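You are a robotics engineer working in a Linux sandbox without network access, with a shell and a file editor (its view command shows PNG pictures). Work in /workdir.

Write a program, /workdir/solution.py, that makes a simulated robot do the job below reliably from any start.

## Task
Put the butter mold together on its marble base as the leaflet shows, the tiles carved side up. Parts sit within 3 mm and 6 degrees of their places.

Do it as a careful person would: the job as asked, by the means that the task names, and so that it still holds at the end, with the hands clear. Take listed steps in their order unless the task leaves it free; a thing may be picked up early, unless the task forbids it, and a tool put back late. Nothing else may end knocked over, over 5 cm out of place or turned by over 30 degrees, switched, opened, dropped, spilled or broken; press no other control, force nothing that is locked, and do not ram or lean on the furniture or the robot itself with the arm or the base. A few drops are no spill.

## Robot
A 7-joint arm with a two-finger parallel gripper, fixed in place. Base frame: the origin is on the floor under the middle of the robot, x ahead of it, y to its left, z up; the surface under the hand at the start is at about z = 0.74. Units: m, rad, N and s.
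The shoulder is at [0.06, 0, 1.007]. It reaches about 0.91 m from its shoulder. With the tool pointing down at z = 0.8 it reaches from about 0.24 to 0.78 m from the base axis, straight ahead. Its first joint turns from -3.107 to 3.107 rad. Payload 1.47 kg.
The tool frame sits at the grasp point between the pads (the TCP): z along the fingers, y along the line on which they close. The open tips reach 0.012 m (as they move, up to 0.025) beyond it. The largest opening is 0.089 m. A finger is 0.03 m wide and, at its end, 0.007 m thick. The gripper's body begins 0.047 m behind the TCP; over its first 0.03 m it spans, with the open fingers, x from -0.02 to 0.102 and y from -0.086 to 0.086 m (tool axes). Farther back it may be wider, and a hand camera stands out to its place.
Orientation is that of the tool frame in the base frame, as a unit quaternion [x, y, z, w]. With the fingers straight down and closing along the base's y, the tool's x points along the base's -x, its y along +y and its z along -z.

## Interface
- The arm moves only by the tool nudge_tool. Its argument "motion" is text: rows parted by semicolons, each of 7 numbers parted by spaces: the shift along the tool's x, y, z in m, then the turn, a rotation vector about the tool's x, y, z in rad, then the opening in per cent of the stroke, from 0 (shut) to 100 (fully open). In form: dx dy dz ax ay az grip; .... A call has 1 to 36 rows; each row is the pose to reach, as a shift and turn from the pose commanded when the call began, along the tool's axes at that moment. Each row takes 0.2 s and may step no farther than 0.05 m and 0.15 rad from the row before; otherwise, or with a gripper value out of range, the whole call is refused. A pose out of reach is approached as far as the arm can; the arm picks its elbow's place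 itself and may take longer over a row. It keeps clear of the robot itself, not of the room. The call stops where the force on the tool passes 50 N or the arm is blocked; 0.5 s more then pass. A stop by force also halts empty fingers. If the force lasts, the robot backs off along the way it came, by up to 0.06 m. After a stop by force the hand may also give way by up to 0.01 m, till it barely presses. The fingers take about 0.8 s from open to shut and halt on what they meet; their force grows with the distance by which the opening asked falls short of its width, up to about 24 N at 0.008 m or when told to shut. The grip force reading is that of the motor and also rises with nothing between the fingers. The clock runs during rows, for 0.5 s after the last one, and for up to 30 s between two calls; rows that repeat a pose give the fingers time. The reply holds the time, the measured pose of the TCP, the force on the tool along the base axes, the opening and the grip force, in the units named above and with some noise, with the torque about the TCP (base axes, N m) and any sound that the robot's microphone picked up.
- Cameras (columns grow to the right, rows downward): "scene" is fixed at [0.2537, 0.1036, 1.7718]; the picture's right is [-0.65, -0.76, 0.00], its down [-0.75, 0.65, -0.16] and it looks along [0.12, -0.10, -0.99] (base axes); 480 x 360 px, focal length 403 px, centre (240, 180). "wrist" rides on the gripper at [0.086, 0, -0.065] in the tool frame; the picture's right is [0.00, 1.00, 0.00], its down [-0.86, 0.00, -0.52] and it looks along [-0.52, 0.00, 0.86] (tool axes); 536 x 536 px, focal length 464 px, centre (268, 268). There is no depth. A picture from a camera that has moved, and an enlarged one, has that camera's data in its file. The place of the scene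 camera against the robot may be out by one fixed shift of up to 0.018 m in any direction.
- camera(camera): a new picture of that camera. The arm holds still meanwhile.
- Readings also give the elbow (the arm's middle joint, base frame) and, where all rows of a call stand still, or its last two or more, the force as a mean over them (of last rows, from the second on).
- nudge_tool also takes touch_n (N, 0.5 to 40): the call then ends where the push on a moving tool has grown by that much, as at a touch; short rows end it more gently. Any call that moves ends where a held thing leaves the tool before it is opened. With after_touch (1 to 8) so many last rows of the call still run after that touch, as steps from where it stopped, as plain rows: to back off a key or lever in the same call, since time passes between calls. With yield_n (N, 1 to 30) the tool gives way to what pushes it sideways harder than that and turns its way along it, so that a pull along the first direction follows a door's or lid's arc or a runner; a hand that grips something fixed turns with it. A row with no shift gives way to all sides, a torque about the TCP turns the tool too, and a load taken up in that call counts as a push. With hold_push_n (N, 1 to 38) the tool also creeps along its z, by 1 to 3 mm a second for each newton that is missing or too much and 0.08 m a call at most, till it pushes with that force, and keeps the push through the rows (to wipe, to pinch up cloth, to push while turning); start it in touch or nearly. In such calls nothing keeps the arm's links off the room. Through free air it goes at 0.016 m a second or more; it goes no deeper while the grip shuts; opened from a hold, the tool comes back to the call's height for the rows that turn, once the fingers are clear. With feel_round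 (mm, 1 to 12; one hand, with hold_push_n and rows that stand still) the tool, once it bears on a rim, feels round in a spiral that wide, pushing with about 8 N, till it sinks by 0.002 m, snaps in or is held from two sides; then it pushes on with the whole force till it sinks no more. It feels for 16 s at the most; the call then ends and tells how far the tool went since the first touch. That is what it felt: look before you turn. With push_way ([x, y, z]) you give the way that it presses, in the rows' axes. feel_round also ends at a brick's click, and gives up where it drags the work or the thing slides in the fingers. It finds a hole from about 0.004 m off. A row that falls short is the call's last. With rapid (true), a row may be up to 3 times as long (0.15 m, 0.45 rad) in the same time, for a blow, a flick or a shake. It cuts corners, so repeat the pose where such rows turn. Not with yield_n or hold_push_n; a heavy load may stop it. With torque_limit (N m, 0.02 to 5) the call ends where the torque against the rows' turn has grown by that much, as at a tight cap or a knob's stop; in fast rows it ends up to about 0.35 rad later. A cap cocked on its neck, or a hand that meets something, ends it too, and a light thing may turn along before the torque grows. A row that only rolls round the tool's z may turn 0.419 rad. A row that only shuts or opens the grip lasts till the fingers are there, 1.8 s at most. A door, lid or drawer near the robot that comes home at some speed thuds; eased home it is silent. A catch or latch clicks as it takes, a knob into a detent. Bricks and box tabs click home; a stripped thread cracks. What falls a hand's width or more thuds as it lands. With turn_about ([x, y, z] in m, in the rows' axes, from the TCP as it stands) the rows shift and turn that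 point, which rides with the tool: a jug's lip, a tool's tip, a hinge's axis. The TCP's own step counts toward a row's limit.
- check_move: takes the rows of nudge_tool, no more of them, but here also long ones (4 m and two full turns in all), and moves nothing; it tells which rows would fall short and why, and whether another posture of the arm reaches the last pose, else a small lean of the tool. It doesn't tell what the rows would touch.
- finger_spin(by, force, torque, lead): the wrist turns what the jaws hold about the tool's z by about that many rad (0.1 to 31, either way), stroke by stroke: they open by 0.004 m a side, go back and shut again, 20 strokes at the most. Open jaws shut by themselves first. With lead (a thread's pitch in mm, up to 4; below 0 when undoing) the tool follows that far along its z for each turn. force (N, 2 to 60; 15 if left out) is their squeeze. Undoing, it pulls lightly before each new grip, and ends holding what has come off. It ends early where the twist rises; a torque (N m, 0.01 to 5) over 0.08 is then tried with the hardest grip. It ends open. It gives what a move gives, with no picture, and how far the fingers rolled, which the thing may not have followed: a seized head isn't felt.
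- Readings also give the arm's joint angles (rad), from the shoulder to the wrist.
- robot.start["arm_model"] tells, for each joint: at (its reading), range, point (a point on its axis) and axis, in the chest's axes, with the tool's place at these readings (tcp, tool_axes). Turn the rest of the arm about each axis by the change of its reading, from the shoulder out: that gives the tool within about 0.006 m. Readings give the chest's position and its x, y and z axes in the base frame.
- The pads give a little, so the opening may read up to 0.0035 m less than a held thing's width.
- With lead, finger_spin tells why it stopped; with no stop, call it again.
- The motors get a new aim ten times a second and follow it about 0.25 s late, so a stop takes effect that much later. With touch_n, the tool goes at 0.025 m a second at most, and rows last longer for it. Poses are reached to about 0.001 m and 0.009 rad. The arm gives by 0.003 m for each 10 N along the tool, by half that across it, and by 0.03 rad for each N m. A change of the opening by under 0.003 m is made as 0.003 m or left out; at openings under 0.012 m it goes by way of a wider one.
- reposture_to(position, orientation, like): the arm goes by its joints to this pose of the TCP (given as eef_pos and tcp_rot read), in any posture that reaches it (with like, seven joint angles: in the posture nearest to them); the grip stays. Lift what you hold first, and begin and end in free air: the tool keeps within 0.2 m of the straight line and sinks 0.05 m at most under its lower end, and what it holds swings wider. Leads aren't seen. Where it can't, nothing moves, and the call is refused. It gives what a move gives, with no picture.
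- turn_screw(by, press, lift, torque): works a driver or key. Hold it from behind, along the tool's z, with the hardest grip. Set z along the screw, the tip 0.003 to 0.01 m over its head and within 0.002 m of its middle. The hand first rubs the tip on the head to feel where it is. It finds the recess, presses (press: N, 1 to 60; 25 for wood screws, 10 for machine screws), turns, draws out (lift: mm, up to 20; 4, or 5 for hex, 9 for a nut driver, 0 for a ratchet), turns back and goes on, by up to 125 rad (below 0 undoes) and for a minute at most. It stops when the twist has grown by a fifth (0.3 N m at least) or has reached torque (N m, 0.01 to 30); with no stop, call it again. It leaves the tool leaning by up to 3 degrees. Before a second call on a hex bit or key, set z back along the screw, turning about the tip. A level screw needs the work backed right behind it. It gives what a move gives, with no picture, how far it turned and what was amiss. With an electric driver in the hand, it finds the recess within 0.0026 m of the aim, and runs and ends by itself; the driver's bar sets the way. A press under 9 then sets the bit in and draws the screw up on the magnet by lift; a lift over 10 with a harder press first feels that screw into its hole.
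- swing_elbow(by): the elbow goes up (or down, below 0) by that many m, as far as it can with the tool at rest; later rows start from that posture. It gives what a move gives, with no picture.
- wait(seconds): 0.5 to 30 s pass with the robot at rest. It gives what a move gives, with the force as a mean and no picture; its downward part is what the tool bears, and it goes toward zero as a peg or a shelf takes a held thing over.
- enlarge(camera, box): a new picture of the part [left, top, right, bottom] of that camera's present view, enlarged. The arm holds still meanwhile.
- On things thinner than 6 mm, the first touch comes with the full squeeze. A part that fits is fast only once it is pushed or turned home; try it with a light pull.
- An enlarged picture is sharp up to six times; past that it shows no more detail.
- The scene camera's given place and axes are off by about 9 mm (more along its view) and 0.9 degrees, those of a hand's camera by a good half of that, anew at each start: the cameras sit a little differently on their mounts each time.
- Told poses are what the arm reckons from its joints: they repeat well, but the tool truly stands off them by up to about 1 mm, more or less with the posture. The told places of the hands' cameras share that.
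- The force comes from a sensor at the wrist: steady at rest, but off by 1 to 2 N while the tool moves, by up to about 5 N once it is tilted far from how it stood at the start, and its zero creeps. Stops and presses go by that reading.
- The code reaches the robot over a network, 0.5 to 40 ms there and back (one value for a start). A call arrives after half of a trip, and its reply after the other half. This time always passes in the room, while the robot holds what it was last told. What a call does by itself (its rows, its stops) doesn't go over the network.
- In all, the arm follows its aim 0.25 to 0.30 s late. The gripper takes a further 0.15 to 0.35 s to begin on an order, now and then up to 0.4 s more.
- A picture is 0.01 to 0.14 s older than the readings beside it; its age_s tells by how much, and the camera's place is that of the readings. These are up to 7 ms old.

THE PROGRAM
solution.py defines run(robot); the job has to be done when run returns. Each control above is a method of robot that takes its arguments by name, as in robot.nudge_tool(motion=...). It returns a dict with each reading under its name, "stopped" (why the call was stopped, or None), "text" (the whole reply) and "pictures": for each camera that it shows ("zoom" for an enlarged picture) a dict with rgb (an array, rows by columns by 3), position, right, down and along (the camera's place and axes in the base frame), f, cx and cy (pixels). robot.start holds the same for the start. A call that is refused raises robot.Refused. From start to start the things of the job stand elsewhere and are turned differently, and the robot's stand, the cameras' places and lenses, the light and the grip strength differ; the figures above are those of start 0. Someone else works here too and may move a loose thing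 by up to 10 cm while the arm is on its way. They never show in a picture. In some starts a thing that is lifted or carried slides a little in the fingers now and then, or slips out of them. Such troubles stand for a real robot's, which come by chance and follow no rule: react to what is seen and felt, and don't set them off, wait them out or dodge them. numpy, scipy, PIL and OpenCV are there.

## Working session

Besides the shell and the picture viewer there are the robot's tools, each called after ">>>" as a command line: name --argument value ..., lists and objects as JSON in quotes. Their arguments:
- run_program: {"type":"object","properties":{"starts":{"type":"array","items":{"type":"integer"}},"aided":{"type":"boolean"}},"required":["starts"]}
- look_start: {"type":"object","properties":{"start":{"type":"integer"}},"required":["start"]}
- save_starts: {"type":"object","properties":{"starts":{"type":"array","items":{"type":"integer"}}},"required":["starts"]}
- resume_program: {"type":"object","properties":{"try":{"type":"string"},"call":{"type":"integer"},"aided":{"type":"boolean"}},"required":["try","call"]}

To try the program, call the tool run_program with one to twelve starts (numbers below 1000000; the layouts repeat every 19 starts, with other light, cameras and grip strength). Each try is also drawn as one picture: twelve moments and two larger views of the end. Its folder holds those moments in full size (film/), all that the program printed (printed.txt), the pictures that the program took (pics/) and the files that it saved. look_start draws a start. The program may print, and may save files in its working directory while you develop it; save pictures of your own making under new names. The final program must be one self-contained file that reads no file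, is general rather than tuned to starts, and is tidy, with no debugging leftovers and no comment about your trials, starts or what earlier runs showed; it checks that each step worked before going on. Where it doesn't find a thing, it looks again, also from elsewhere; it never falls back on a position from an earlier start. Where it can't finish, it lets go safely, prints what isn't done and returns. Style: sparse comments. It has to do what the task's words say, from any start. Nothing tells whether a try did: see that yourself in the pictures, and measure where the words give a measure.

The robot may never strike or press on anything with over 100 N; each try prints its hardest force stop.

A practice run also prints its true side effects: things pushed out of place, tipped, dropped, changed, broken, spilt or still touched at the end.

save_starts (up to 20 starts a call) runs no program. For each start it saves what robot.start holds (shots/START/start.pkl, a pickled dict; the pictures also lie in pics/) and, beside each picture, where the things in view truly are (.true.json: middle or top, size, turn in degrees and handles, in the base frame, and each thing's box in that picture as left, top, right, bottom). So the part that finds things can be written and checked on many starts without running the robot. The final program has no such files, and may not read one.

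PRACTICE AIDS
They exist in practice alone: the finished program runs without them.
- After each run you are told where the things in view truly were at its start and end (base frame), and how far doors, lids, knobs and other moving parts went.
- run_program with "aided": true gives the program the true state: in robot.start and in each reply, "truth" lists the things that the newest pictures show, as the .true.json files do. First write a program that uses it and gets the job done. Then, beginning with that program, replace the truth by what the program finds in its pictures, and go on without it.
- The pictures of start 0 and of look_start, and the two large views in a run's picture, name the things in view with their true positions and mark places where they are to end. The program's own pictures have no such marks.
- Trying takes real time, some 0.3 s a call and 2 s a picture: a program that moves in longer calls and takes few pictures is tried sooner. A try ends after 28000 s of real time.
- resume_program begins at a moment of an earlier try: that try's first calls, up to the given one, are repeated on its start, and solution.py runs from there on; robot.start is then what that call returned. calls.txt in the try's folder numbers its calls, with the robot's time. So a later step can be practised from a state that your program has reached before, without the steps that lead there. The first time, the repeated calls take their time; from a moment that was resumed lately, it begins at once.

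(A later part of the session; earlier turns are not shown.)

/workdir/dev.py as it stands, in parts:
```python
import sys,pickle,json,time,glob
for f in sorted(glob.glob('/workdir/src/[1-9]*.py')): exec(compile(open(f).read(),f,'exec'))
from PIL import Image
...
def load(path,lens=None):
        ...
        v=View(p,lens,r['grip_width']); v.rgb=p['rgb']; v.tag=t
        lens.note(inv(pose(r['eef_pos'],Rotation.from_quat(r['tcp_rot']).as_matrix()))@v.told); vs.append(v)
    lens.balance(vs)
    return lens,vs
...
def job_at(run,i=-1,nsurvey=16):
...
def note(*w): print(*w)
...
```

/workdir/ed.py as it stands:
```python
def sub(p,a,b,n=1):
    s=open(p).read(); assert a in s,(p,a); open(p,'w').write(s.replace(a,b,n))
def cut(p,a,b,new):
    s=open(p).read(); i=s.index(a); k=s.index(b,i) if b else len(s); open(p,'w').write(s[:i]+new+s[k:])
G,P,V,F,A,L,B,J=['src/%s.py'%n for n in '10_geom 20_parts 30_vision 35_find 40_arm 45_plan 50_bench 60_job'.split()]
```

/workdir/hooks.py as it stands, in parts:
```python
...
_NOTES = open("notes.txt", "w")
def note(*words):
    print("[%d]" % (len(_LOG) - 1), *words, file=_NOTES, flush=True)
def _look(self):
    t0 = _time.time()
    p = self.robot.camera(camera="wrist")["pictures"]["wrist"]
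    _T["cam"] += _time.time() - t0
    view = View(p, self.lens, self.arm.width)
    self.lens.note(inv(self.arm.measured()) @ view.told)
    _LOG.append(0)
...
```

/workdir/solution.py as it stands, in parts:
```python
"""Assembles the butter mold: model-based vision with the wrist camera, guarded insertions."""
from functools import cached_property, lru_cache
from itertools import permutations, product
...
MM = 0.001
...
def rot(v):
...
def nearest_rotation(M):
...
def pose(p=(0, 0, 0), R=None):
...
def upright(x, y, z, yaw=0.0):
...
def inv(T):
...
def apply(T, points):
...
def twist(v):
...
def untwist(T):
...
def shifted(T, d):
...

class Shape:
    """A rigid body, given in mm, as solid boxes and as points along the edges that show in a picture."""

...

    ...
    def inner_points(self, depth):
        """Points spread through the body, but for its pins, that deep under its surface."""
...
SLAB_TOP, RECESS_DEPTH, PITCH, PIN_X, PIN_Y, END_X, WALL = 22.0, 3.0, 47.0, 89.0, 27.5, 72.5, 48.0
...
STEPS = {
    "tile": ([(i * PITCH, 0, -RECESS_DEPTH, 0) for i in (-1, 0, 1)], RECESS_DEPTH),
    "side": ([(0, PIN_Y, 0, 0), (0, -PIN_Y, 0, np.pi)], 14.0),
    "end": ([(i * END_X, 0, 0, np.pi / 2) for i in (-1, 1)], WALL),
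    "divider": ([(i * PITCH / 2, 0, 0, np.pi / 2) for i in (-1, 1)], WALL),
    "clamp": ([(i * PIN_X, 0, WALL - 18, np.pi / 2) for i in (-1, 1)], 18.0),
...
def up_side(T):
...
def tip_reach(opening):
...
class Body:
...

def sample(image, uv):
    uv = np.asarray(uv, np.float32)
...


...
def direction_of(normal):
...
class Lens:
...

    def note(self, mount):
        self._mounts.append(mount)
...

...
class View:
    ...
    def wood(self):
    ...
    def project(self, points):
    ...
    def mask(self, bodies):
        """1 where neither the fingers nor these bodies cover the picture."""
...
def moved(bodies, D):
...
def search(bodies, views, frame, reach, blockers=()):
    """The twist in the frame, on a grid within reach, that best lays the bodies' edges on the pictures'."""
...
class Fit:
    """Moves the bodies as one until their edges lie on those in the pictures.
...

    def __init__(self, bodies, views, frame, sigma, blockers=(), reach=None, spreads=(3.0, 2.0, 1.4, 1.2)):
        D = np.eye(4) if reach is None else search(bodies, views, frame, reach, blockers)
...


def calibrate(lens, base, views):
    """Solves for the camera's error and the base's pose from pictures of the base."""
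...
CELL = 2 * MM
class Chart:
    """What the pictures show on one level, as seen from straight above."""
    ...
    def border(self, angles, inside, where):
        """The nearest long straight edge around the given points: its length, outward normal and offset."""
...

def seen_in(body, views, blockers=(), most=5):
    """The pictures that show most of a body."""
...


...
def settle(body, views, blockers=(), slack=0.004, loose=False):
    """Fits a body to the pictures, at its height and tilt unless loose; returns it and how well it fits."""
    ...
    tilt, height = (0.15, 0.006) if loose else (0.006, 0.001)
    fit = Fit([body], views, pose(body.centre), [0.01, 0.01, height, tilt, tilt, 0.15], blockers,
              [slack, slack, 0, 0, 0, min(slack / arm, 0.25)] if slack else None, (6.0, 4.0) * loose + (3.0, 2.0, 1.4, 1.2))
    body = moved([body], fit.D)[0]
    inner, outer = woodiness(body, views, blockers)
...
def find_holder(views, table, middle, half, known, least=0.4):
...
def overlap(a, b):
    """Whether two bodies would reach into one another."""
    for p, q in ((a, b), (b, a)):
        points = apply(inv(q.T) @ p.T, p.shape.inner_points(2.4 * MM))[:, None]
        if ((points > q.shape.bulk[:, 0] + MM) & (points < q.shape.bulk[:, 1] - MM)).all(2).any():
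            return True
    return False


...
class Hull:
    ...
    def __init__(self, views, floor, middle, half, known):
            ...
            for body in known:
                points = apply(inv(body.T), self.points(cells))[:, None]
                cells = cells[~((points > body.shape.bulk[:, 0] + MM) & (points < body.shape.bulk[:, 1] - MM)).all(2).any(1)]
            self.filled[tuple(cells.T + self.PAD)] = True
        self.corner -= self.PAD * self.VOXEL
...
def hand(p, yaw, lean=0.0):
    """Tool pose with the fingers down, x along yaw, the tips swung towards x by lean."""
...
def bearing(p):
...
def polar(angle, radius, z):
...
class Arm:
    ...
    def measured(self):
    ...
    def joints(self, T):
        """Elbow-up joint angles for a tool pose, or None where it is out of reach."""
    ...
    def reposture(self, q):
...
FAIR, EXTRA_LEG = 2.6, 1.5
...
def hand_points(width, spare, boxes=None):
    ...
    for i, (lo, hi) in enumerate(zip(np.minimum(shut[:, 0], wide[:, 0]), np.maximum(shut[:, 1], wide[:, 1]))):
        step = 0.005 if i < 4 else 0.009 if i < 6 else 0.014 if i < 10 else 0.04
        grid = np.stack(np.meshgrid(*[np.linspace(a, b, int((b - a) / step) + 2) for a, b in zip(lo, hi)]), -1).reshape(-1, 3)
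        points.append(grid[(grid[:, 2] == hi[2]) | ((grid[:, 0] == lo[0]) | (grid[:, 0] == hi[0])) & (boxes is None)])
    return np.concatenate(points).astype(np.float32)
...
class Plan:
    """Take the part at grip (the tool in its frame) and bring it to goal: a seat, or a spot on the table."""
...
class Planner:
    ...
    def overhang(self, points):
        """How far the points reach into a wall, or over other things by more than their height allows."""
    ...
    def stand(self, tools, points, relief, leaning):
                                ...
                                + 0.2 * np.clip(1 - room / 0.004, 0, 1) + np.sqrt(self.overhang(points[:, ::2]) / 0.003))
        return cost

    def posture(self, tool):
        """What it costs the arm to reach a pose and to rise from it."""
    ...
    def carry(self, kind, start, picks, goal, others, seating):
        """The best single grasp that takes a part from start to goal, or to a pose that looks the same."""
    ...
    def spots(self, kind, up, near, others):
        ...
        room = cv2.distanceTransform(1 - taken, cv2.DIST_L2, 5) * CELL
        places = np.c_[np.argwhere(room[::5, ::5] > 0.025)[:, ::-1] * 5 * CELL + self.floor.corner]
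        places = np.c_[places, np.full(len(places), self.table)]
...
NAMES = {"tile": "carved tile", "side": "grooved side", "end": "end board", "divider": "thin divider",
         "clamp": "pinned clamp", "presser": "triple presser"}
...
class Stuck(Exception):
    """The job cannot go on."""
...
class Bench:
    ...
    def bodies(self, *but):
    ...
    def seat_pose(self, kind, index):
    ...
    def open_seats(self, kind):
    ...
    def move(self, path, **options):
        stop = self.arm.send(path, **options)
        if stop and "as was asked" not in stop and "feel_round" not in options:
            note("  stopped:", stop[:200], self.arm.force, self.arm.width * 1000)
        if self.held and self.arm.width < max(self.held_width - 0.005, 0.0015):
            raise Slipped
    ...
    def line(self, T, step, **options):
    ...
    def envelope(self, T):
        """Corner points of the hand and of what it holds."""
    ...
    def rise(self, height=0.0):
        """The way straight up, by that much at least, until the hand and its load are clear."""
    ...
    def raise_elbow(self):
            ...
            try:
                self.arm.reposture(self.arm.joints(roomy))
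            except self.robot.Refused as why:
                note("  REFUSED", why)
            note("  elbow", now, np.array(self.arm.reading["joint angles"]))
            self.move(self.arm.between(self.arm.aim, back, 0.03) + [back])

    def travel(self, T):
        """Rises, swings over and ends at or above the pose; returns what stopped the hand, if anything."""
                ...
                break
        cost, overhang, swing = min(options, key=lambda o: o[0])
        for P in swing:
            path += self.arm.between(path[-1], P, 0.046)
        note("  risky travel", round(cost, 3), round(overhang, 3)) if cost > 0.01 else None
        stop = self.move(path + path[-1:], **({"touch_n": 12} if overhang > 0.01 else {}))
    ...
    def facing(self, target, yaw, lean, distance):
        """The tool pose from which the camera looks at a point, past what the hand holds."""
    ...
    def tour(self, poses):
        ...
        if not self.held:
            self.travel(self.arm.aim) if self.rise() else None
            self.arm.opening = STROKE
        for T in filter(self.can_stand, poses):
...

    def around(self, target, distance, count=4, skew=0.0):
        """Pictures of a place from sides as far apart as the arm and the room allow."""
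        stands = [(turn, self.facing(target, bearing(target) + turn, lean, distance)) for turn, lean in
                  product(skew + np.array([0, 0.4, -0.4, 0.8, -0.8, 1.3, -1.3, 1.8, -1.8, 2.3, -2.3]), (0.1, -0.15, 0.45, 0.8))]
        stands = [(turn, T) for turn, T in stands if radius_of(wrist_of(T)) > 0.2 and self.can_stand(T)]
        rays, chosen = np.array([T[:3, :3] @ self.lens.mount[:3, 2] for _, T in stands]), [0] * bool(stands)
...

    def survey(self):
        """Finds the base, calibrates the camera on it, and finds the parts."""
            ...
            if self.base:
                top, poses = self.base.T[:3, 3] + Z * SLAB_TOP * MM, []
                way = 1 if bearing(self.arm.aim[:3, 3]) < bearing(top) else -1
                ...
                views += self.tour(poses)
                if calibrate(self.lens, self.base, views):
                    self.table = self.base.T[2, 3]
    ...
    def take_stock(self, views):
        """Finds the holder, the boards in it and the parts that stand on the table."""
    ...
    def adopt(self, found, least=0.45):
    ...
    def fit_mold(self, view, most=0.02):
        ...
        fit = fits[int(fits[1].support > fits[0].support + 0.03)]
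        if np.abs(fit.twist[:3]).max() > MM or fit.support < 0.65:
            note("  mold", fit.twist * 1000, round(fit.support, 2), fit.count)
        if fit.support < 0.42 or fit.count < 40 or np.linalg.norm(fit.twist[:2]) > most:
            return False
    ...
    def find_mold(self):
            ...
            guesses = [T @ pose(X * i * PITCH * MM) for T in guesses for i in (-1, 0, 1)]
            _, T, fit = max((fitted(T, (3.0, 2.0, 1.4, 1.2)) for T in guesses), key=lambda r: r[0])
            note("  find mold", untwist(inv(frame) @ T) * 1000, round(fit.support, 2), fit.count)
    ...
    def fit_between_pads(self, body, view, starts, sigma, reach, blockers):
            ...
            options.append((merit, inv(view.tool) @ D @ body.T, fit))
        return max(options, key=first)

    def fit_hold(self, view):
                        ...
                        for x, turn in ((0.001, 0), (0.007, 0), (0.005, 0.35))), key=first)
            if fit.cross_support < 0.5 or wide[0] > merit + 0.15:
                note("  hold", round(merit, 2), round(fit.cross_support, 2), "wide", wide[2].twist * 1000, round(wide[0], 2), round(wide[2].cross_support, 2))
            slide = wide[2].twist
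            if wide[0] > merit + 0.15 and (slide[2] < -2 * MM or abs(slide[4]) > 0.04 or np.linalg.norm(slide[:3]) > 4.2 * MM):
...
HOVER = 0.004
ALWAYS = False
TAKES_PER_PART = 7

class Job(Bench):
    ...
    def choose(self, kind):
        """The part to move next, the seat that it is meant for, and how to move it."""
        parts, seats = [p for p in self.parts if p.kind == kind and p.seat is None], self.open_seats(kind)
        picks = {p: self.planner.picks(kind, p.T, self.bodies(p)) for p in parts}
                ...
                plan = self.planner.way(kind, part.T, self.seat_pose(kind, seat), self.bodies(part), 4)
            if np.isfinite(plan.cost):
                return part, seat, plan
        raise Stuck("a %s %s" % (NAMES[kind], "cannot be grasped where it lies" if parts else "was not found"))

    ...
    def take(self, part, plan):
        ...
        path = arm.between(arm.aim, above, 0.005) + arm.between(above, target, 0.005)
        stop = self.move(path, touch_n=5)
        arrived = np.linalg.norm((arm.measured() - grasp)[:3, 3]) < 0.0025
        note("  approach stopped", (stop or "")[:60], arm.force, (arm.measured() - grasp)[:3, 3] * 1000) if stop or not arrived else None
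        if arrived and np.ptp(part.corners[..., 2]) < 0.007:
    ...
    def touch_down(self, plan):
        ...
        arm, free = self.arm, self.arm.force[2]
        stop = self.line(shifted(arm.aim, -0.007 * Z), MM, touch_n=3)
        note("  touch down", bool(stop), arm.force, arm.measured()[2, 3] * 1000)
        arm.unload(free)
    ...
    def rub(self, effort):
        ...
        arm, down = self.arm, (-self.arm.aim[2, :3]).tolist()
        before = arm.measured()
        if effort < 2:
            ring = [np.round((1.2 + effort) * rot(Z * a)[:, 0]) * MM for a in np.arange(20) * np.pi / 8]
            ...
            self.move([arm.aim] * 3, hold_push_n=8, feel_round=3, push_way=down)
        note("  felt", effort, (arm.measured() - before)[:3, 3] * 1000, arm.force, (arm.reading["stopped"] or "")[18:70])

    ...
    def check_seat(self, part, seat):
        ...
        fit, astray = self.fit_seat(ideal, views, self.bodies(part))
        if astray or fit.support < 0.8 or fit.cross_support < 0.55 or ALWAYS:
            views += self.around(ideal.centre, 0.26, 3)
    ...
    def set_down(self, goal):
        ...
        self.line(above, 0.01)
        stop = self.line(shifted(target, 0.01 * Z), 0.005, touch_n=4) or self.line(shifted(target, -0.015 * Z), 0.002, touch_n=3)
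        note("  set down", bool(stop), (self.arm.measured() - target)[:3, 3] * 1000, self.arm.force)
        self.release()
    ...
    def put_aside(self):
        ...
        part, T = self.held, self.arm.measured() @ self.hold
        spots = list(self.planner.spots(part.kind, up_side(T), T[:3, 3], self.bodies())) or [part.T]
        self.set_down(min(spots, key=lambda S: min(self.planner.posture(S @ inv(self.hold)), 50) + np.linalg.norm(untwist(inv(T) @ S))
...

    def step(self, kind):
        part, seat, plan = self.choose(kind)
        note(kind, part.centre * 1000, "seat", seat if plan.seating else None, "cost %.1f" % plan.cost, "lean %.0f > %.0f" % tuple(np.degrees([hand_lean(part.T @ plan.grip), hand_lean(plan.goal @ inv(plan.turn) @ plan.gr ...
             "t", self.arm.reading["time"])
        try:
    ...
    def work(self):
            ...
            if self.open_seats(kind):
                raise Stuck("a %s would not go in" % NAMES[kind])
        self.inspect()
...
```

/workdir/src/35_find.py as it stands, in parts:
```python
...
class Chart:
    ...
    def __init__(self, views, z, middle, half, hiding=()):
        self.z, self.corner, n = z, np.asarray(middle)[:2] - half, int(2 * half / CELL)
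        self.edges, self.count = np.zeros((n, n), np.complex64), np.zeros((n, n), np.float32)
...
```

```bash
cd /workdir && cat > /tmp/e.py <<'E'
import sys; sys.path.insert(0,'/workdir')
from ed import *
import re
sub(V,"def note(self, mount):","def learn_mount(self, mount):")
sub(B,"self.lens.note(","self.lens.learn_mount(")
for f in ('hooks.py','dev.py'):
    s=open(f).read(); open(f,'w').write(s.replace('lens.note(','lens.learn_mount('))
sub(B,'''        if stop and "as was asked" not in stop and "feel_round" not in options:
            note("  stopped:", stop[:200], self.arm.force, self.arm.width * 1000)
''','''        note("  stopped:", stop[:200], self.arm.force, self.arm.width * 1000) if stop and "as was asked" not in stop and "feel_round" not in options else None
''')
sub(B,'''            try:
                self.arm.reposture(self.arm.joints(roomy))
            except self.robot.Refused as why:
                note("  REFUSED", why)
''','''            with suppress(self.robot.Refused):
                self.arm.reposture(self.arm.joints(roomy))
''')
sub(G,"from functools import","from contextlib import suppress\nfrom functools import")
sub(B,"cost, overhang, swing = min(options, key=lambda o: o[0])","_, overhang, swing = min(options, key=first)")
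sub(B,'''note("  risky travel", round(cost, 3), round(overhang, 3)) if cost > 0.01 else None''','''note("  risky travel", round(_, 3), round(overhang, 3)) if _ > 0.01 else None''')
sub(B,'''            self.travel(self.arm.aim) if self.rise() else None
''','''            if self.rise():
                self.travel(self.arm.aim)
''')
sub(B,'''        if np.abs(fit.twist[:3]).max() > MM or fit.support < 0.65:
            note("  mold", fit.twist * 1000, round(fit.support, 2), fit.count)
''','''        note("  mold", fit.twist * 1000, round(fit.support, 2), fit.count) if np.abs(fit.twist[:3]).max() > MM or fit.support < 0.65 else None
''')
sub(B,'''            if fit.cross_support < 0.5 or wide[0] > merit + 0.15:
                note("  hold", round(merit, 2), round(fit.cross_support, 2), "wide", wide[2].twist * 1000, round(wide[0], 2), round(wide[2].cross_support, 2))
''','''            note("  hold", round(merit, 2), round(fit.cross_support, 2), "wide", wide[2].twist * 1000, round(wide[0], 2), round(wide[2].cross_support, 2)) if fit.cross_support < 0.5 or wide[0] > merit + 0.15 else None
''')
sub(J,"ALWAYS = False\n","")
sub(J," or ALWAYS:",":")
sub(J,'''        stop = self.move(path, touch_n=5)
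        arrived''','''        self.move(path, touch_n=5)
        arrived''')
sub(J,'''note("  approach stopped", (stop or "")[:60], arm.force, (arm.measured() - grasp)[:3, 3] * 1000) if stop or not arrived else None''',
'''note("  approach stopped", arm.force, (arm.measured() - grasp)[:3, 3] * 1000) if arm.reading["stopped"] or not arrived else None''')
sub(J,'''        stop = self.line(shifted(arm.aim, -0.007 * Z), MM, touch_n=3)
        note("  touch down", bool(stop),''','''        self.line(shifted(arm.aim, -0.007 * Z), MM, touch_n=3)
        note("  touch down", bool(arm.reading["stopped"]),''')
sub(J,"        before = arm.measured()\n","")
sub(J,'''note("  felt", effort, (arm.measured() - before)[:3, 3] * 1000, arm.force,''','''note("  felt", effort, arm.force,''')
sub(J,'''        stop = self.line(shifted(target, 0.01 * Z), 0.005, touch_n=4) or self.line(shifted(target, -0.015 * Z), 0.002, touch_n=3)
        note("  set down", bool(stop),''','''        if not self.line(shifted(target, 0.01 * Z), 0.005, touch_n=4):
            self.line(shifted(target, -0.015 * Z), 0.002, touch_n=3)
        note("  set down", bool(self.arm.reading["stopped"]),''')
sub(J,'''up_side(plan.goal), "w%.0f" % (plan.width * 1000),
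             "t", self''','''up_side(plan.goal), "w%.0f" % (plan.width * 1000), "t", self''')
sub(J,'''raise Stuck("a %s %s" % (NAMES[kind], "cannot be grasped where it lies" if parts else "was not found"))''',
 '''raise Stuck("the next %s %s" % (NAMES[kind], "cannot be grasped where it lies" if parts else "was not found"))''')
sub(J,'''raise Stuck("a %s would not go in" % NAMES[kind])''','''raise Stuck("the next %s would not go in" % NAMES[kind])''')
sub(F,"def seen_in(body, views, blockers=(), most=5):","def seen_in(body, views, most=5):")
for p in (V,F,L,B,J):
    s=open(p).read()
    s=re.sub(r"key=lambda (\w+): \1\[0\]\)","key=first)",s)
    open(p,'w').write(s)
E
python3 /tmp/e.py; cat > mk.sh <<'E'
cd /workdir; cat src/[1-9]*.py > solution.py
if [ "$1" = final ]; then python3 strip.py; else cat hooks.py >> solution.py; [ -f hooks_$1.py ] && cat hooks_$1.py >> solution.py; fi
python3 -c "import ast;ast.parse(open('solution.py').read())"
E
cat > strip.py <<'E'
import re
s=open('/workdir/solution.py').read()
s=s.replace('def note(*words):\n    pass\n\n\n','')
s=re.sub(r'^ *note\(.*\n','',s,flags=re.M)
open('/workdir/solution.py','w').write(s)
E
sh mk.sh final; grep -n "note\b" solution.py; awk 'length>125{print FILENAME": "FNR": "length": "$0}' src/[1-9]*.py | grep -v "note(" 
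```

```text
src/35_find.py: 40: 128:             (u, (-hy, hy)), ((-hx, hx), v), (u, (-0.4 * hy, 0.4 * hy)), (u, (-hy - 2.5, hy + 2.5)), ((-hx - 2.5, hx + 2.5), v))]
src/35_find.py: 45: 129:             spots = [np.clip((cells @ (1, n))[:, None] + np.round(r @ rot(Z * yaw)[:2, :2].T).astype(int) @ (1, n), 0, n * n - 1)
src/35_find.py: 118: 127:     return np.percentile(np.abs(cv2.GaussianBlur(patch, (0, 0), 0.6) - cv2.GaussianBlur(patch, (0, 0), 2.5)).ravel()[seen], 92)
src/35_find.py: 193: 126:     chart = Chart(views, level + shape.hi[2] - 0.5 * MM, middle, half, [b for b in known if b.kind not in ("holder", "base")])
src/35_find.py: 260: 130:         probes, rim = (np.random.default_rng(0).permutation(points)[:24] for points in (shape.inner_points(3 * MM), shape.points))
src/35_find.py: 265: 145:             edginess[tuple(cells.T)] = sum(sample(self.edges[v].max(0), v.project(self.points(cells))) / 255 for v in views) / max(len(views), 2)
src/35_find.py: 267: 132:                 inner, outer = (np.round((points - probes[0]) @ R.T / self.VOXEL).astype(int) @ strides for points in (probes, rim))
src/35_find.py: 286: 128:                     uv = np.clip(view.project(origins[:, None] + points[pick] - origins[0]) + 0.5, 0, view.size - 1).astype(int)
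src/35_find.py: 287: 126:                     score += self.edges[view][direction_of(normal[pick]), uv[..., 1], uv[..., 0]].mean(1) / max(len(views), 2)
src/35_find.py: 289: 133:         return [settle(body, seen_in(body, self.views), self.known, 0, True) for _, body in sorted(ranked, key=lambda r: -r[0])[:40]]
src/35_find.py: 308: 131:         inside, places = np.array([b.centre for b in bodies]), np.indices(bare.shape)[::-1].transpose(1, 2, 0) * CELL + self.corner
src/35_find.py: 310: 138:         ends = [chart.border(np.arctan2(front[1], front[0]) + np.radians(turn + np.linspace(-1, 1, 5)), inside, places @ front[:2] < edge)
src/45_plan.py: 30: 126:         grid = np.stack(np.meshgrid(*[np.linspace(a, b, int((b - a) / step) + 2) for a, b in zip(lo, hi)]), -1).reshape(-1, 3)
src/45_plan.py: 46: 126:         near = [(x, y * (width / 2 + 0.005), tip - z) for x in (-0.015, 0, 0.015) for y in (-1, 1) for z in (0, 0.012, 0.024)]
src/45_plan.py: 126: 142:             cost[ok] = np.where(room < 1.1 * MM, np.inf, leaning * (lean[ok] / 0.45) ** 2 + 0.1 * (lean[ok] < -0.1) + 4 * tools[ok, 2, 1] ** 2
src/45_plan.py: 138: 132:         return 3 * max(abs(q[6]) - 2.2, 0) ** 2 + 4 * max(0.8 - q[3], 0) ** 2 + 4 * max(q[3] - 2.9, 0) + self.overhang(wrist) / 0.01
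src/45_plan.py: 147: 139:             ends = [(x, y * (width + spare + 0.007), tip_reach(width + spare)) for x in np.linspace(-0.015, 0.015, 7) for y in (-0.5, 0.5)]
src/45_plan.py: 170: 139:             options += [Plan(c, pose(poses[i][:3, 3], nearest_rotation(poses[i][:3, :3].astype(float))), width, spare, goal, turn, seating)
src/45_plan.py: 186: 126:         outline = np.array(list(product(*[np.linspace(a, b, int((b - a) / 0.012) + 2) for a, b in zip(lo[:2], hi[:2])], [0])))
src/50_bench.py: 191: 133:         rows = [(a, 0.34, 0.36, 0.85) for a in (-0.8, -0.4, 0, 0.4, 0.8)] + [(a, 0.3, 0.32, 0.4) for a in (0.78, 0.26, -0.26, -0.78)]
src/50_bench.py: 192: 134:         return self.tour(hand(polar(middle + way * a, radius, self.table + z), middle + way * a, lean) for a, radius, z, lean in rows)
src/50_bench.py: 197: 128:                   product(skew + np.array([0, 0.4, -0.4, 0.8, -0.8, 1.3, -1.3, 1.8, -1.8, 2.3, -2.3]), (0.1, -0.15, 0.45, 0.8))]
src/50_bench.py: 214: 139:                 for turn, lean, distance, ahead in ((2.1, 0.2, 0.3, 0), (1.4, 0.85, 0.46, 0.12), (0.6, 0.2, 0.3, 0), (0, 0.75, 0.46, 0.08),
src/50_bench.py: 345: 126:         fits = [Fit(mold, [view], shifted(self.base.T, 0.04 * Z), [0.005, 0.005, 0.0007, 0.002, 0.002, 0.03], blockers, reach)
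src/50_bench.py: 365: 138:             guesses = [frame @ upright(x, y, 0, yaw) for x, y in product((-0.08, 0, 0.08), repeat=2) for yaw in np.linspace(-0.5, 0.5, 5)]
src/50_bench.py: 366: 131:             guesses = [search(moved(mold, T @ inv(frame)), views, T, [0.042, 0.042, 0, 0, 0, 0.13]) @ T for T in guesses] + [frame]
src/50_bench.py: 402: 127:             if wide[0] > merit + 0.15 and (slide[2] < -2 * MM or abs(slide[4]) > 0.04 or np.linalg.norm(slide[:3]) > 4.2 * MM):
src/60_job.py: 16: 142:         plans = {(p, s): self.planner.carry(kind, p.T, picks[p], self.seat_pose(kind, s), self.bodies(p), True) for p in parts for s in seats}
src/60_job.py: 95: 144:         merit, hold, fit = max((self.fit_between_pads(body, view, [0], [x, 0.0004, 0.0006, 0.004, 0.006, 0.005], [2 * x, y, 0, 0, 0, 0], others)
src/60_job.py: 197: 126:         there = Fit([ideal], views, frame, [0.0005, 0.0005, 0.0004, 0.004, 0.004, 0.01], others, [0.0007, 0.0007, 0, 0, 0, 0])
src/60_job.py: 223: 134:         self.set_down(min(spots, key=lambda S: min(self.planner.posture(S @ inv(self.hold)), 50) + np.linalg.norm(untwist(inv(T) @ S))
```

```bash
cd /workdir && cp solution.py /tmp/before.py && awk 'length>120 && length<=125{print FILENAME": "FNR": "length": "$0}' src/[1-9]*.py | grep -v "note(" ; cat ed.py
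```

```text
src/10_geom.py: 149: 121:         rows = ([np.linspace(a + depth, b - depth, int((b - a) / 0.018) + 2) for a, b in zip(*box)] for box in self.bulk)
src/20_parts.py: 66: 123:     cuts = [-120] + [x + k * half for x, half in ((-20, 3.25), (20, 3.25), (60, 5.3), (100, 5.3)) for k in (-1, 1)] + [120]
src/35_find.py: 104: 124:               [slack, slack, 0, 0, 0, min(slack / arm, 0.25)] if slack else None, (6.0, 4.0) * loose + (3.0, 2.0, 1.4, 1.2))
src/35_find.py: 196: 124:     where &= cv2.dilate((np.abs(chart.edges) > 0.35).astype(np.uint8), np.ones((int(size.min() / CELL) + 5,) * 2, np.uint8))
src/35_find.py: 231: 121:         states = [np.pad(np.where(view.mask([]), 2 * wood, 1), 1, constant_values=1) for view, wood in zip(views, woods)]
src/35_find.py: 241: 125:                 cells = cells[~((points > body.shape.bulk[:, 0] + MM) & (points < body.shape.bulk[:, 1] - MM)).all(2).any(1)]
src/40_arm.py: 136: 125:         """Poses along an arc about the shoulder, drawn in by dip midway, the wrist turning the way that its joint allows."""
src/40_arm.py: 151: 124:             p = polar(a0 + (a1 - a0) * u, max(r - dip * np.sin(np.pi * u), min(r, 0.32)), A[2, 3] + (B[2, 3] - A[2, 3]) * u)
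src/45_plan.py: 42: 124:         steps = [np.array([i for i in range(-64, 65) if abs(i) < h / MM + 16 and (abs(i) > h / MM - 14 or i % 8 == 0)]) * MM
src/45_plan.py: 65: 122:             found.append([m[keep] for m in (poses.astype(np.float32), cost, n * 10000 + np.round(at / 0.009) @ (100, 1))])
src/45_plan.py: 127: 121:                                 + 0.2 * np.clip(1 - room / 0.004, 0, 1) + np.sqrt(self.overhang(points[:, ::2]) / 0.003))
src/50_bench.py: 318: 124:             new = find_holder(views, self.table, middle, half, [b for b in others if b not in boards], max(fit + 0.15, 0.4))
src/60_job.py: 19: 122:             return min(plans[pair].cost, 20) + 0.3 * np.linalg.norm(pair[0].centre - self.seat_pose(kind, pair[1])[:3, 3])
src/60_job.py: 21: 122:         pairs = min((list(zip(parts, order)) for order in permutations(seats)), key=lambda pairs: sum(map(effort, pairs)))
def sub(p,a,b,n=1):
    s=open(p).read(); assert a in s,(p,a); open(p,'w').write(s.replace(a,b,n))
def cut(p,a,b,new):
    s=open(p).read(); i=s.index(a); k=s.index(b,i) if b else len(s); open(p,'w').write(s[:i]+new+s[k:])
G,P,V,F,A,L,B,J=['src/%s.py'%n for n in '10_geom 20_parts 30_vision 35_find 40_arm 45_plan 50_bench 60_job'.split()]
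```

```bash
cd /workdir && cat > /tmp/e.py <<'E'
import sys; sys.path.insert(0,'/workdir')
from ed import *
sub(G,'''        rows = ([np.linspace(a + depth, b - depth, int((b - a) / 0.018) + 2) for a, b in zip(*box)] for box in self.bulk)
        return np.array([point for row in rows for point in product(*row)])
''','''        return np.concatenate([lattice(lo, hi, 0.018, depth) for lo, hi in self.bulk])

    def encloses(self, points):
        """Which of the points, given in the body's own frame, lie well inside it."""
        points = points[:, None]
        return ((points > self.bulk[:, 0] + MM) & (points < self.bulk[:, 1] - MM)).all(2).any(1)
''')
sub(G,'''class Shape:''','''def lattice(lo, hi, step, inset=0.0):
    return np.array(list(product(*[np.linspace(a + inset, b - inset, int((b - a) / step) + 2) for a, b in zip(lo, hi)])))


class Shape:''')
sub(G,"    return np.array(list(product(*[np.linspace(a + inset, b - inset, int((b - a) / step) + 2) for a, b in zip(lo, hi)])))",
"""    rows = [np.linspace(a + inset, b - inset, int((b - a) / step) + 2) for a, b in zip(lo, hi)]
    return np.stack(np.meshgrid(*rows, indexing="ij"), -1).reshape(-1, len(rows))""")
sub(P,'''    cuts = [-120] + [x + k * half for x, half in ((-20, 3.25), (20, 3.25), (60, 5.3), (100, 5.3)) for k in (-1, 1)] + [120]
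''','''    slots = [(-20, 3.25), (20, 3.25), (60, 5.3), (100, 5.3)]
    cuts = [-120] + [x + k * half for x, half in slots for k in (-1, 1)] + [120]
''')
sub(F,'''            (u, (-hy, hy)), ((-hx, hx), v), (u, (-0.4 * hy, 0.4 * hy)), (u, (-hy - 2.5, hy + 2.5)), ((-hx - 2.5, hx + 2.5), v))]
''','''            (u, (-hy, hy)), ((-hx, hx), v), (u, (-0.4 * hy, 0.4 * hy)),
            (u, (-hy - 2.5, hy + 2.5)), ((-hx - 2.5, hx + 2.5), v))]
''')
sub(F,'''            spots = [np.clip((cells @ (1, n))[:, None] + np.round(r @ rot(Z * yaw)[:2, :2].T).astype(int) @ (1, n), 0, n * n - 1)
                     for r in rings]
''','''            offsets = [np.round(ring @ rot(Z * yaw)[:2, :2].T).astype(int) @ (1, n) for ring in rings]
            spots = [np.clip((cells @ (1, n))[:, None] + offset, 0, n * n - 1) for offset in offsets]
''')
sub(F,'''    fit = Fit([body], views, pose(body.centre), [0.01, 0.01, height, tilt, tilt, 0.15], blockers,
              [slack, slack, 0, 0, 0, min(slack / arm, 0.25)] if slack else None, (6.0, 4.0) * loose + (3.0, 2.0, 1.4, 1.2))
''','''    reach = [slack, slack, 0, 0, 0, min(slack / arm, 0.25)] if slack else None
    fit = Fit([body], views, pose(body.centre), [0.01, 0.01, height, tilt, tilt, 0.15], blockers, reach,
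              (6.0, 4.0) * loose + SPREADS)
''')
sub(V,"reach=None, spreads=(3.0, 2.0, 1.4, 1.2)):","reach=None, spreads=SPREADS):")
sub(V,'''def sample(image, uv):''','''SPREADS = (3.0, 2.0, 1.4, 1.2)


def sample(image, uv):''')
sub(B,"fitted(T, (3.0, 2.0, 1.4, 1.2))","fitted(T, SPREADS)")
sub(F,'''    return np.percentile(np.abs(cv2.GaussianBlur(patch, (0, 0), 0.6) - cv2.GaussianBlur(patch, (0, 0), 2.5)).ravel()[seen], 92)
''','''    detail = cv2.GaussianBlur(patch, (0, 0), 0.6) - cv2.GaussianBlur(patch, (0, 0), 2.5)
    return np.percentile(np.abs(detail).ravel()[seen], 92)
''')
sub(F,'''    for p, q in ((a, b), (b, a)):
        points = apply(inv(q.T) @ p.T, p.shape.inner_points(2.4 * MM))[:, None]
        if ((points > q.shape.bulk[:, 0] + MM) & (points < q.shape.bulk[:, 1] - MM)).all(2).any():
            return True
    return False
''','''    return any(q.shape.encloses(apply(inv(q.T) @ p.T, p.shape.inner_points(2.4 * MM))).any()
               for p, q in ((a, b), (b, a)))
''')
sub(F,'''    chart = Chart(views, level + shape.hi[2] - 0.5 * MM, middle, half, [b for b in known if b.kind not in ("holder", "base")])
    core = max(int(0.5 * size.min() / CELL), 1)
''','''    hiding = [b for b in known if b.kind not in ("holder", "base")]
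    chart = Chart(views, level + shape.hi[2] - 0.5 * MM, middle, half, hiding)
    core, span = max(int(0.5 * size.min() / CELL), 1), int(size.min() / CELL) + 5
''')
sub(F,"np.ones((int(size.min() / CELL) + 5,) * 2, np.uint8))","np.ones((span, span), np.uint8))")
sub(F,'''        states = [np.pad(np.where(view.mask([]), 2 * wood, 1), 1, constant_values=1) for view, wood in zip(views, woods)]
''','''        # For each pixel: 0 is no wood, 1 is out of sight, 2 is wood.
        states = [np.pad(np.where(v.mask([]), 2 * wood, 1), 1, constant_values=1) for v, wood in zip(views, woods)]
''')
sub(F,'''                points = apply(inv(body.T), self.points(cells))[:, None]
                cells = cells[~((points > body.shape.bulk[:, 0] + MM) & (points < body.shape.bulk[:, 1] - MM)).all(2).any(1)]
''','''                cells = cells[~body.shape.encloses(apply(inv(body.T), self.points(cells)))]
''')
sub(F,'''        probes, rim = (np.random.default_rng(0).permutation(points)[:24] for points in (shape.inner_points(3 * MM), shape.points))
''','''        probes, rim = (np.random.default_rng(0).permutation(points)[:24]
                       for points in (shape.inner_points(3 * MM), shape.points))
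''')
sub(F,'''            edginess[tuple(cells.T)] = sum(sample(self.edges[v].max(0), v.project(self.points(cells))) / 255 for v in views) / max(len(views), 2)
''','''            strength = sum(sample(self.edges[v].max(0), v.project(self.points(cells))) / 255 for v in views)
            edginess[tuple(cells.T)] = strength / max(len(views), 2)
''')
sub(F,'''.astype(int) @ strides for points in (probes, rim))''','''.astype(int) @ strides
                                for points in (probes, rim))''')
sub(F,'''                    uv = np.clip(view.project(origins[:, None] + points[pick] - origins[0]) + 0.5, 0, view.size - 1).astype(int)
                    score += self.edges[view][direction_of(normal[pick]), uv[..., 1], uv[..., 0]].mean(1) / max(len(views), 2)
            ranked.append((score.max(), Body(kind, pose(origins[score.argmax()], R))))
        return [settle(body, seen_in(body, self.views), self.known, 0, True) for _, body in sorted(ranked, key=lambda r: -r[0])[:40]]
''','''                    uv = view.project(origins[:, None] + points[pick] - origins[0])
                    uv = np.clip(uv + 0.5, 0, view.size - 1).astype(int)
                    score += self.edges[view][direction_of(normal[pick]), uv[..., 1], uv[..., 0]].mean(1)
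            ranked.append((score.max() / max(len(views), 2), Body(kind, pose(origins[score.argmax()], R))))
        ranked.sort(key=lambda r: -r[0])
        return [settle(body, seen_in(body, self.views), self.known, 0, True) for _, body in ranked[:40]]
''')
sub(F,'''        inside, places = np.array([b.centre for b in bodies]), np.indices(bare.shape)[::-1].transpose(1, 2, 0) * CELL + self.corner
''','''        inside = np.array([b.centre for b in bodies])
        places = np.indices(bare.shape)[::-1].transpose(1, 2, 0) * CELL + self.corner
''')
sub(F,'''        ends = [chart.border(np.arctan2(front[1], front[0]) + np.radians(turn + np.linspace(-1, 1, 5)), inside, places @ front[:2] < edge)
                for turn in (90, -90)]
''','''        ends = [chart.border(np.arctan2(front[1], front[0]) + np.radians(turn + np.linspace(-1, 1, 5)),
                             inside, places @ front[:2] < edge) for turn in (90, -90)]
''')
sub(A,'"""Poses along an arc about the shoulder, drawn in by dip midway, the wrist turning the way that its joint allows."""','"""Poses along an arc about the shoulder, drawn in by dip midway; the wrist turns as its joint allows."""')
sub(A,'''            p = polar(a0 + (a1 - a0) * u, max(r - dip * np.sin(np.pi * u), min(r, 0.32)), A[2, 3] + (B[2, 3] - A[2, 3]) * u)
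''','''            r = max(r - dip * np.sin(np.pi * u), min(r, 0.32))
            p = polar(a0 + (a1 - a0) * u, r, A[2, 3] + (B[2, 3] - A[2, 3]) * u)
''')
sub(L,'''        step = 0.005 if i < 4 else 0.009 if i < 6 else 0.014 if i < 10 else 0.04
        grid = np.stack(np.meshgrid(*[np.linspace(a, b, int((b - a) / step) + 2) for a, b in zip(lo, hi)]), -1).reshape(-1, 3)
''','''        grid = lattice(lo, hi, 0.005 if i < 4 else 0.009 if i < 6 else 0.014 if i < 10 else 0.04)
''')
sub(L,'''        steps = [np.array([i for i in range(-64, 65) if abs(i) < h / MM + 16 and (abs(i) > h / MM - 14 or i % 8 == 0)]) * MM
                 for h in half[plane]]
        offsets = np.array(list(product(*steps)))
''','''        steps = [[i for i in range(-64, 65) if abs(i) < h + 16 and (abs(i) > h - 14 or i % 8 == 0)]
                 for h in half[plane] / MM]
        offsets = np.array(list(product(*steps))) * MM
''')
sub(L,'''        near = [(x, y * (width / 2 + 0.005), tip - z) for x in (-0.015, 0, 0.015) for y in (-1, 1) for z in (0, 0.012, 0.024)]
''','''        near = list(product((-0.015, 0, 0.015), (-width / 2 - 0.005, width / 2 + 0.005), tip - np.arange(3) * 0.012))
''')
sub(L,'''            found.append([m[keep] for m in (poses.astype(np.float32), cost, n * 10000 + np.round(at / 0.009) @ (100, 1))])
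''','''            group = n * 10000 + np.round(at / 0.009) @ (100, 1)
            found.append([m[keep] for m in (poses.astype(np.float32), cost, group)])
''')
cut(L,"            cost[ok] = np.where(room < 1.1","        return cost",'''            tilt = leaning * (lean[ok] / 0.45) ** 2 + 0.1 * (lean[ok] < -0.1) + 4 * tools[ok, 2, 1] ** 2
            tight = 0.2 * np.clip(1 - room / 0.004, 0, 1) + np.sqrt(self.overhang(points[:, ::2]) / 0.003)
            cost[ok] = np.where(room < 1.1 * MM, np.inf, tilt + tight)
''')
sub(L,'''        return 3 * max(abs(q[6]) - 2.2, 0) ** 2 + 4 * max(0.8 - q[3], 0) ** 2 + 4 * max(q[3] - 2.9, 0) + self.overhang(wrist) / 0.01
''','''        elbow = 4 * max(0.8 - q[3], 0) ** 2 + 4 * max(q[3] - 2.9, 0)
        return elbow + 3 * max(abs(q[6]) - 2.2, 0) ** 2 + self.overhang(wrist) / 0.01
''')
sub(L,'''            ends = [(x, y * (width + spare + 0.007), tip_reach(width + spare)) for x in np.linspace(-0.015, 0.015, 7) for y in (-0.5, 0.5)]
''','''            ends = [(x, y * (width + spare + 0.007), tip_reach(width + spare))
                    for x in np.linspace(-0.015, 0.015, 7) for y in (-0.5, 0.5)]
''')
sub(L,'''            options += [Plan(c, pose(poses[i][:3, 3], nearest_rotation(poses[i][:3, :3].astype(float))), width, spare, goal, turn, seating)
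                        for c, i in zip(total, order) if np.isfinite(c)]
''','''            options += [Plan(c, pose(T[:3, 3], nearest_rotation(T[:3, :3])), width, spare, goal, turn, seating)
                        for c, T in zip(total, poses[order].astype(float)) if np.isfinite(c)]
''')
sub(L,'''        outline = np.array(list(product(*[np.linspace(a, b, int((b - a) / 0.012) + 2) for a, b in zip(lo[:2], hi[:2])], [0])))
''','''        outline = np.pad(lattice(lo[:2], hi[:2], 0.012), ((0, 0), (0, 1)))
''')
sub(L,"places = np.c_[np.argwhere(room[::5, ::5] > 0.025)[:, ::-1] * 5 * CELL + self.floor.corner]","places = np.argwhere(room[::5, ::5] > 0.025)[:, ::-1] * 5 * CELL + self.floor.corner")
cut(B,"        rows = [(a, 0.34, 0.36, 0.85)","\n    def around",'''        rows = [(middle + way * a, 0.34, 0.36, 0.85) for a in (-0.8, -0.4, 0, 0.4, 0.8)]
        rows += [(middle + way * a, 0.3, 0.32, 0.4) for a in (0.78, 0.26, -0.26, -0.78)]
        return self.tour(hand(polar(angle, radius, self.table + z), angle, lean) for angle, radius, z, lean in rows)
''')
sub(B,'''        stands = [(turn, self.facing(target, bearing(target) + turn, lean, distance)) for turn, lean in
                  product(skew + np.array([0, 0.4, -0.4, 0.8, -0.8, 1.3, -1.3, 1.8, -1.8, 2.3, -2.3]), (0.1, -0.15, 0.45, 0.8))]
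''','''        turns = skew + np.array([0, 0.4, -0.4, 0.8, -0.8, 1.3, -1.3, 1.8, -1.8, 2.3, -2.3])
        stands = [(turn, self.facing(target, bearing(target) + turn, lean, distance))
                  for turn, lean in product(turns, (0.1, -0.15, 0.45, 0.8))]
''')
cut(B,"                top, poses = self.base.T","                if calibrate(","                views += self.circle_base()\n")
sub(B,'''    def survey(self):''','''    def circle_base(self):
        """Pictures of the base from all round, steep and near in turn with slanting and far."""
        top, poses = self.base.T[:3, 3] + Z * SLAB_TOP * MM, []
        way = 1 if bearing(self.arm.aim[:3, 3]) < bearing(top) else -1
        for i, turn in enumerate((2.1, 1.4, 0.6, 0, -0.6, -1.4, -2.1)):
            lean, distance, ahead = (0.2, 0.3, 0) if i % 2 == 0 else (0.85, 0.46, 0.12) if turn else (0.75, 0.46, 0.08)
            yaw = bearing(top) + way * turn
            poses.append(self.facing(top + ahead * rot(Z * yaw)[:, 0], yaw, lean, distance))
        return self.tour(poses)

    def survey(self):''')
sub(B,'''            new = find_holder(views, self.table, middle, half, [b for b in others if b not in boards], max(fit + 0.15, 0.4))
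''','''            others = [b for b in others if b not in boards]
            new = find_holder(views, self.table, middle, half, others, max(fit + 0.15, 0.4))
''')
sub(B,'''        fits = [Fit(mold, [view], shifted(self.base.T, 0.04 * Z), [0.005, 0.005, 0.0007, 0.002, 0.002, 0.03], blockers, reach)
                for reach in (None, [0.009, 0.009, 0, 0, 0, 0.05])]
''','''        frame, sigma = shifted(self.base.T, 0.04 * Z), [0.005, 0.005, 0.0007, 0.002, 0.002, 0.03]
        fits = [Fit(mold, [view], frame, sigma, blockers, reach) for reach in (None, [0.009, 0.009, 0, 0, 0, 0.05])]
''')
sub(B,'''            guesses = [frame @ upright(x, y, 0, yaw) for x, y in product((-0.08, 0, 0.08), repeat=2) for yaw in np.linspace(-0.5, 0.5, 5)]
            guesses = [search(moved(mold, T @ inv(frame)), views, T, [0.042, 0.042, 0, 0, 0, 0.13]) @ T for T in guesses] + [frame]
''','''            guesses = [frame @ upright(x, y, 0, yaw)
                       for x, y in product((-0.08, 0, 0.08), repeat=2) for yaw in np.linspace(-0.5, 0.5, 5)]
            guesses = [search(moved(mold, T @ inv(frame)), views, T, [0.042, 0.042, 0, 0, 0, 0.13]) @ T
                       for T in guesses] + [frame]
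''')
sub(B,'''            if wide[0] > merit + 0.15 and (slide[2] < -2 * MM or abs(slide[4]) > 0.04 or np.linalg.norm(slide[:3]) > 4.2 * MM):
''','''            plain = slide[2] < -2 * MM or abs(slide[4]) > 0.04 or np.linalg.norm(slide[:3]) > 4.2 * MM
            if plain and wide[0] > merit + 0.15:
''')
cut(J,"        parts, seats = [p for p in self.parts","            if np.isfinite(plan.cost):",'''        parts = [p for p in self.parts if p.kind == kind and p.seat is None]
        seats = {s: self.seat_pose(kind, s) for s in self.open_seats(kind)}
        picks = {p: self.planner.picks(kind, p.T, self.bodies(p)) for p in parts}
        plans = {(p, s): self.planner.carry(kind, p.T, picks[p], seats[s], self.bodies(p), True)
                 for p, s in product(parts, seats)}

        def effort(pair):
            return min(plans[pair].cost, 20) + 0.3 * np.linalg.norm(pair[0].centre - seats[pair[1]][:3, 3])

        pairings = (list(zip(parts, order)) for order in permutations(seats))
        for part, seat in sorted(min(pairings, key=lambda pairs: sum(map(effort, pairs))), key=effort):
            plan = plans[part, seat]
            if plan.cost > FAIR:
                plan = self.planner.way(kind, part.T, seats[seat], self.bodies(part), 4)
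''')
sub(J,'''        merit, hold, fit = max((self.fit_between_pads(body, view, [0], [x, 0.0004, 0.0006, 0.004, 0.006, 0.005], [2 * x, y, 0, 0, 0, 0], others)
''','''        sigma = [0.0004, 0.0006, 0.004, 0.006, 0.005]
        merit, hold, fit = max((self.fit_between_pads(body, view, [0], [x, *sigma], [2 * x, y, 0, 0, 0, 0], others)
''')
sub(J,"0.004, 0.004, 0.01], others, [0.0007, 0.0007, 0, 0, 0, 0])","0.004, 0.004, 0.01], others,\n                    [0.0007, 0.0007, 0, 0, 0, 0])")
cut(J,"        spots = list(self.planner.spots(part.kind","\n    def step(",'''
        def effort(spot):
            tool = spot @ inv(self.hold)
            return (min(self.planner.posture(tool), 50) + np.linalg.norm(untwist(inv(T) @ spot))
                    + self.planner.overhang(self.envelope(tool)) / 0.003)

        spots = self.planner.spots(part.kind, up_side(T), T[:3, 3], self.bodies())
        self.set_down(min(spots, key=effort, default=part.T))
''')
E
python3 /tmp/e.py; sh mk.sh final; awk 'length>120{print FNR": "length": "$0}' solution.py; wc solution.py
cat > lint.py <<'E'
import ast,re,builtins,symtable
src=open('solution.py').read(); t=ast.parse(src)
names=[n.name for n in ast.walk(t) if isinstance(n,(ast.FunctionDef,ast.ClassDef))]
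names+=[x.id for n in t.body if isinstance(n,ast.Assign) for tg in n.targets for x in ast.walk(tg) if isinstance(x,ast.Name)]
names+=[a.asname or a.name for n in t.body if isinstance(n,(ast.Import,ast.ImportFrom)) for a in n.names]
for n in names:
    if len(re.findall(r'\b%s\b'%n,src))<2: print('unused',n)
for f in ast.walk(t):
    if isinstance(f,ast.FunctionDef):
        st={x.id for x in ast.walk(f) if isinstance(x,ast.Name) and isinstance(x.ctx,ast.Store)}|{a.arg for a in f.args.args}
        ld={x.id for x in ast.walk(f) if isinstance(x,ast.Name) and isinstance(x.ctx,ast.Load)}
        if st-ld-{'_','self'}: print(f.name,st-ld-{'_','self'})
at={x.attr for x in ast.walk(t) if isinstance(x,ast.Attribute) and isinstance(x.ctx,ast.Store)}-{x.attr for x in ast.walk(t) if isinstance(x,ast.Attribute) and isinstance(x.ctx,ast.Load)}
print('attrs',at)
def walk(s):
    for y in s.get_symbols():
        if y.is_global() and y.is_referenced() and y.get_name() not in names and not hasattr(builtins,y.get_name()): print('undefined',y.get_name(),s.get_name())
    for c in s.get_children(): walk(c)
walk(symtable.symtable(src,'s','exec'))
E
python3 lint.py
```

```text
 1993 12367 98386 solution.py
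unused __lt__
attrs {'z'}
undefined k top
undefined axis top
undefined i top
```

```bash
cd /workdir && sed -i 's/self.z, self.corner, n = z, np.asarray(middle)\[:2\] - half/self.corner, n = np.asarray(middle)[:2] - half/' src/35_find.py && sh mk.sh final && cat > /tmp/a.py <<'E'
import sys
dev=open('dev.py').read().replace("for f in sorted(glob.glob('/workdir/src/[1-9]*.py')): exec(compile(open(f).read(),f,'exec'))","exec(open(sys.argv[1]).read())")
exec(dev)
j,vs=job_at('027_start115',16)
for k in STEPS:
    p,s,pl=j.choose(k); print(k,s,round(pl.cost,4),untwist(pl.grip)*1000)
j.parts=[];j.holder=None; j.take_stock(vs[:16]); print([ (b.kind,np.round(b.centre*1000,1).tolist()) for b in j.parts])
j,vs=job_at('027_start115',45)
j.parts=[p for p in j.parts if not(p.kind=='side' and p.seat is None)]
r=j.pick_out('side',vs[45:49],np.array([0.05,0.66,0.76]),0.2,[]); print([(np.round(b.centre*1000,1).tolist(),round(q,3)) for b,q in sorted(r,key=lambda r:-r[1])[:3]])
j.adopt(r); p,s,pl=j.choose('side'); print(round(pl.cost,4),untwist(pl.goal)*1000)
E
python3 /tmp/a.py /tmp/before.py > /tmp/o1 2>&1 & python3 /tmp/a.py solution.py > /tmp/o2 2>&1; wait; diff /tmp/o1 /tmp/o2 && cat /tmp/o2 | cut -c1-300
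```

```text
tile 1 0.2694 [   0.      0.     27.9  3141.59    0.     -0.  ]
side 1 0.0262 [   0.      0.     33.   3141.59    0.     -0.  ]
end 0 0.018 [   0.      0.     40.69 3141.59    0.     -0.  ]
divider 0 0.01 [   0.      0.     40.38 3141.59    0.     -0.  ]
clamp 1 0.1181 [   0.      0.     38.92 3141.59    0.     -0.  ]
presser 0 0.058 [    0.       0.      66.9     -0.   -3141.59    -0.  ]
[('side', [445.8, 536.8, 763.7]), ('side', [45.0, 675.2, 763.2]), ('presser', [552.8, 87.9, 768.9]), ('end', [520.2, 320.2, 769.1]), ('end', [489.8, 346.6, 769.4]), ('divider', [580.4, 267.5, 769.1]), ('divider', [550.4, 293.9, 769.0]), ('tile', [168.1, 635.1, 748.0]), ('tile', [260.1, 682.4, 747.7]
[([14.8, 688.7, 746.2], np.float64(0.919)), ([14.8, 688.7, 746.2], np.float64(0.919)), ([14.8, 688.7, 746.2], np.float64(0.918))]
5.8967 [  126.88   538.6    838.63  1209.2  -1209.2   1209.2 ]
```

```bash
cd /workdir && sh mk.sh; du -sh runs; df -h . | tail -1; free -g | head -2
```

```text
11G	runs
/dev/vda        252G   12G   70G  15% /
               total        used        free      shared  buff/cache   available
Mem:               3           0           3           0           0           3
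```

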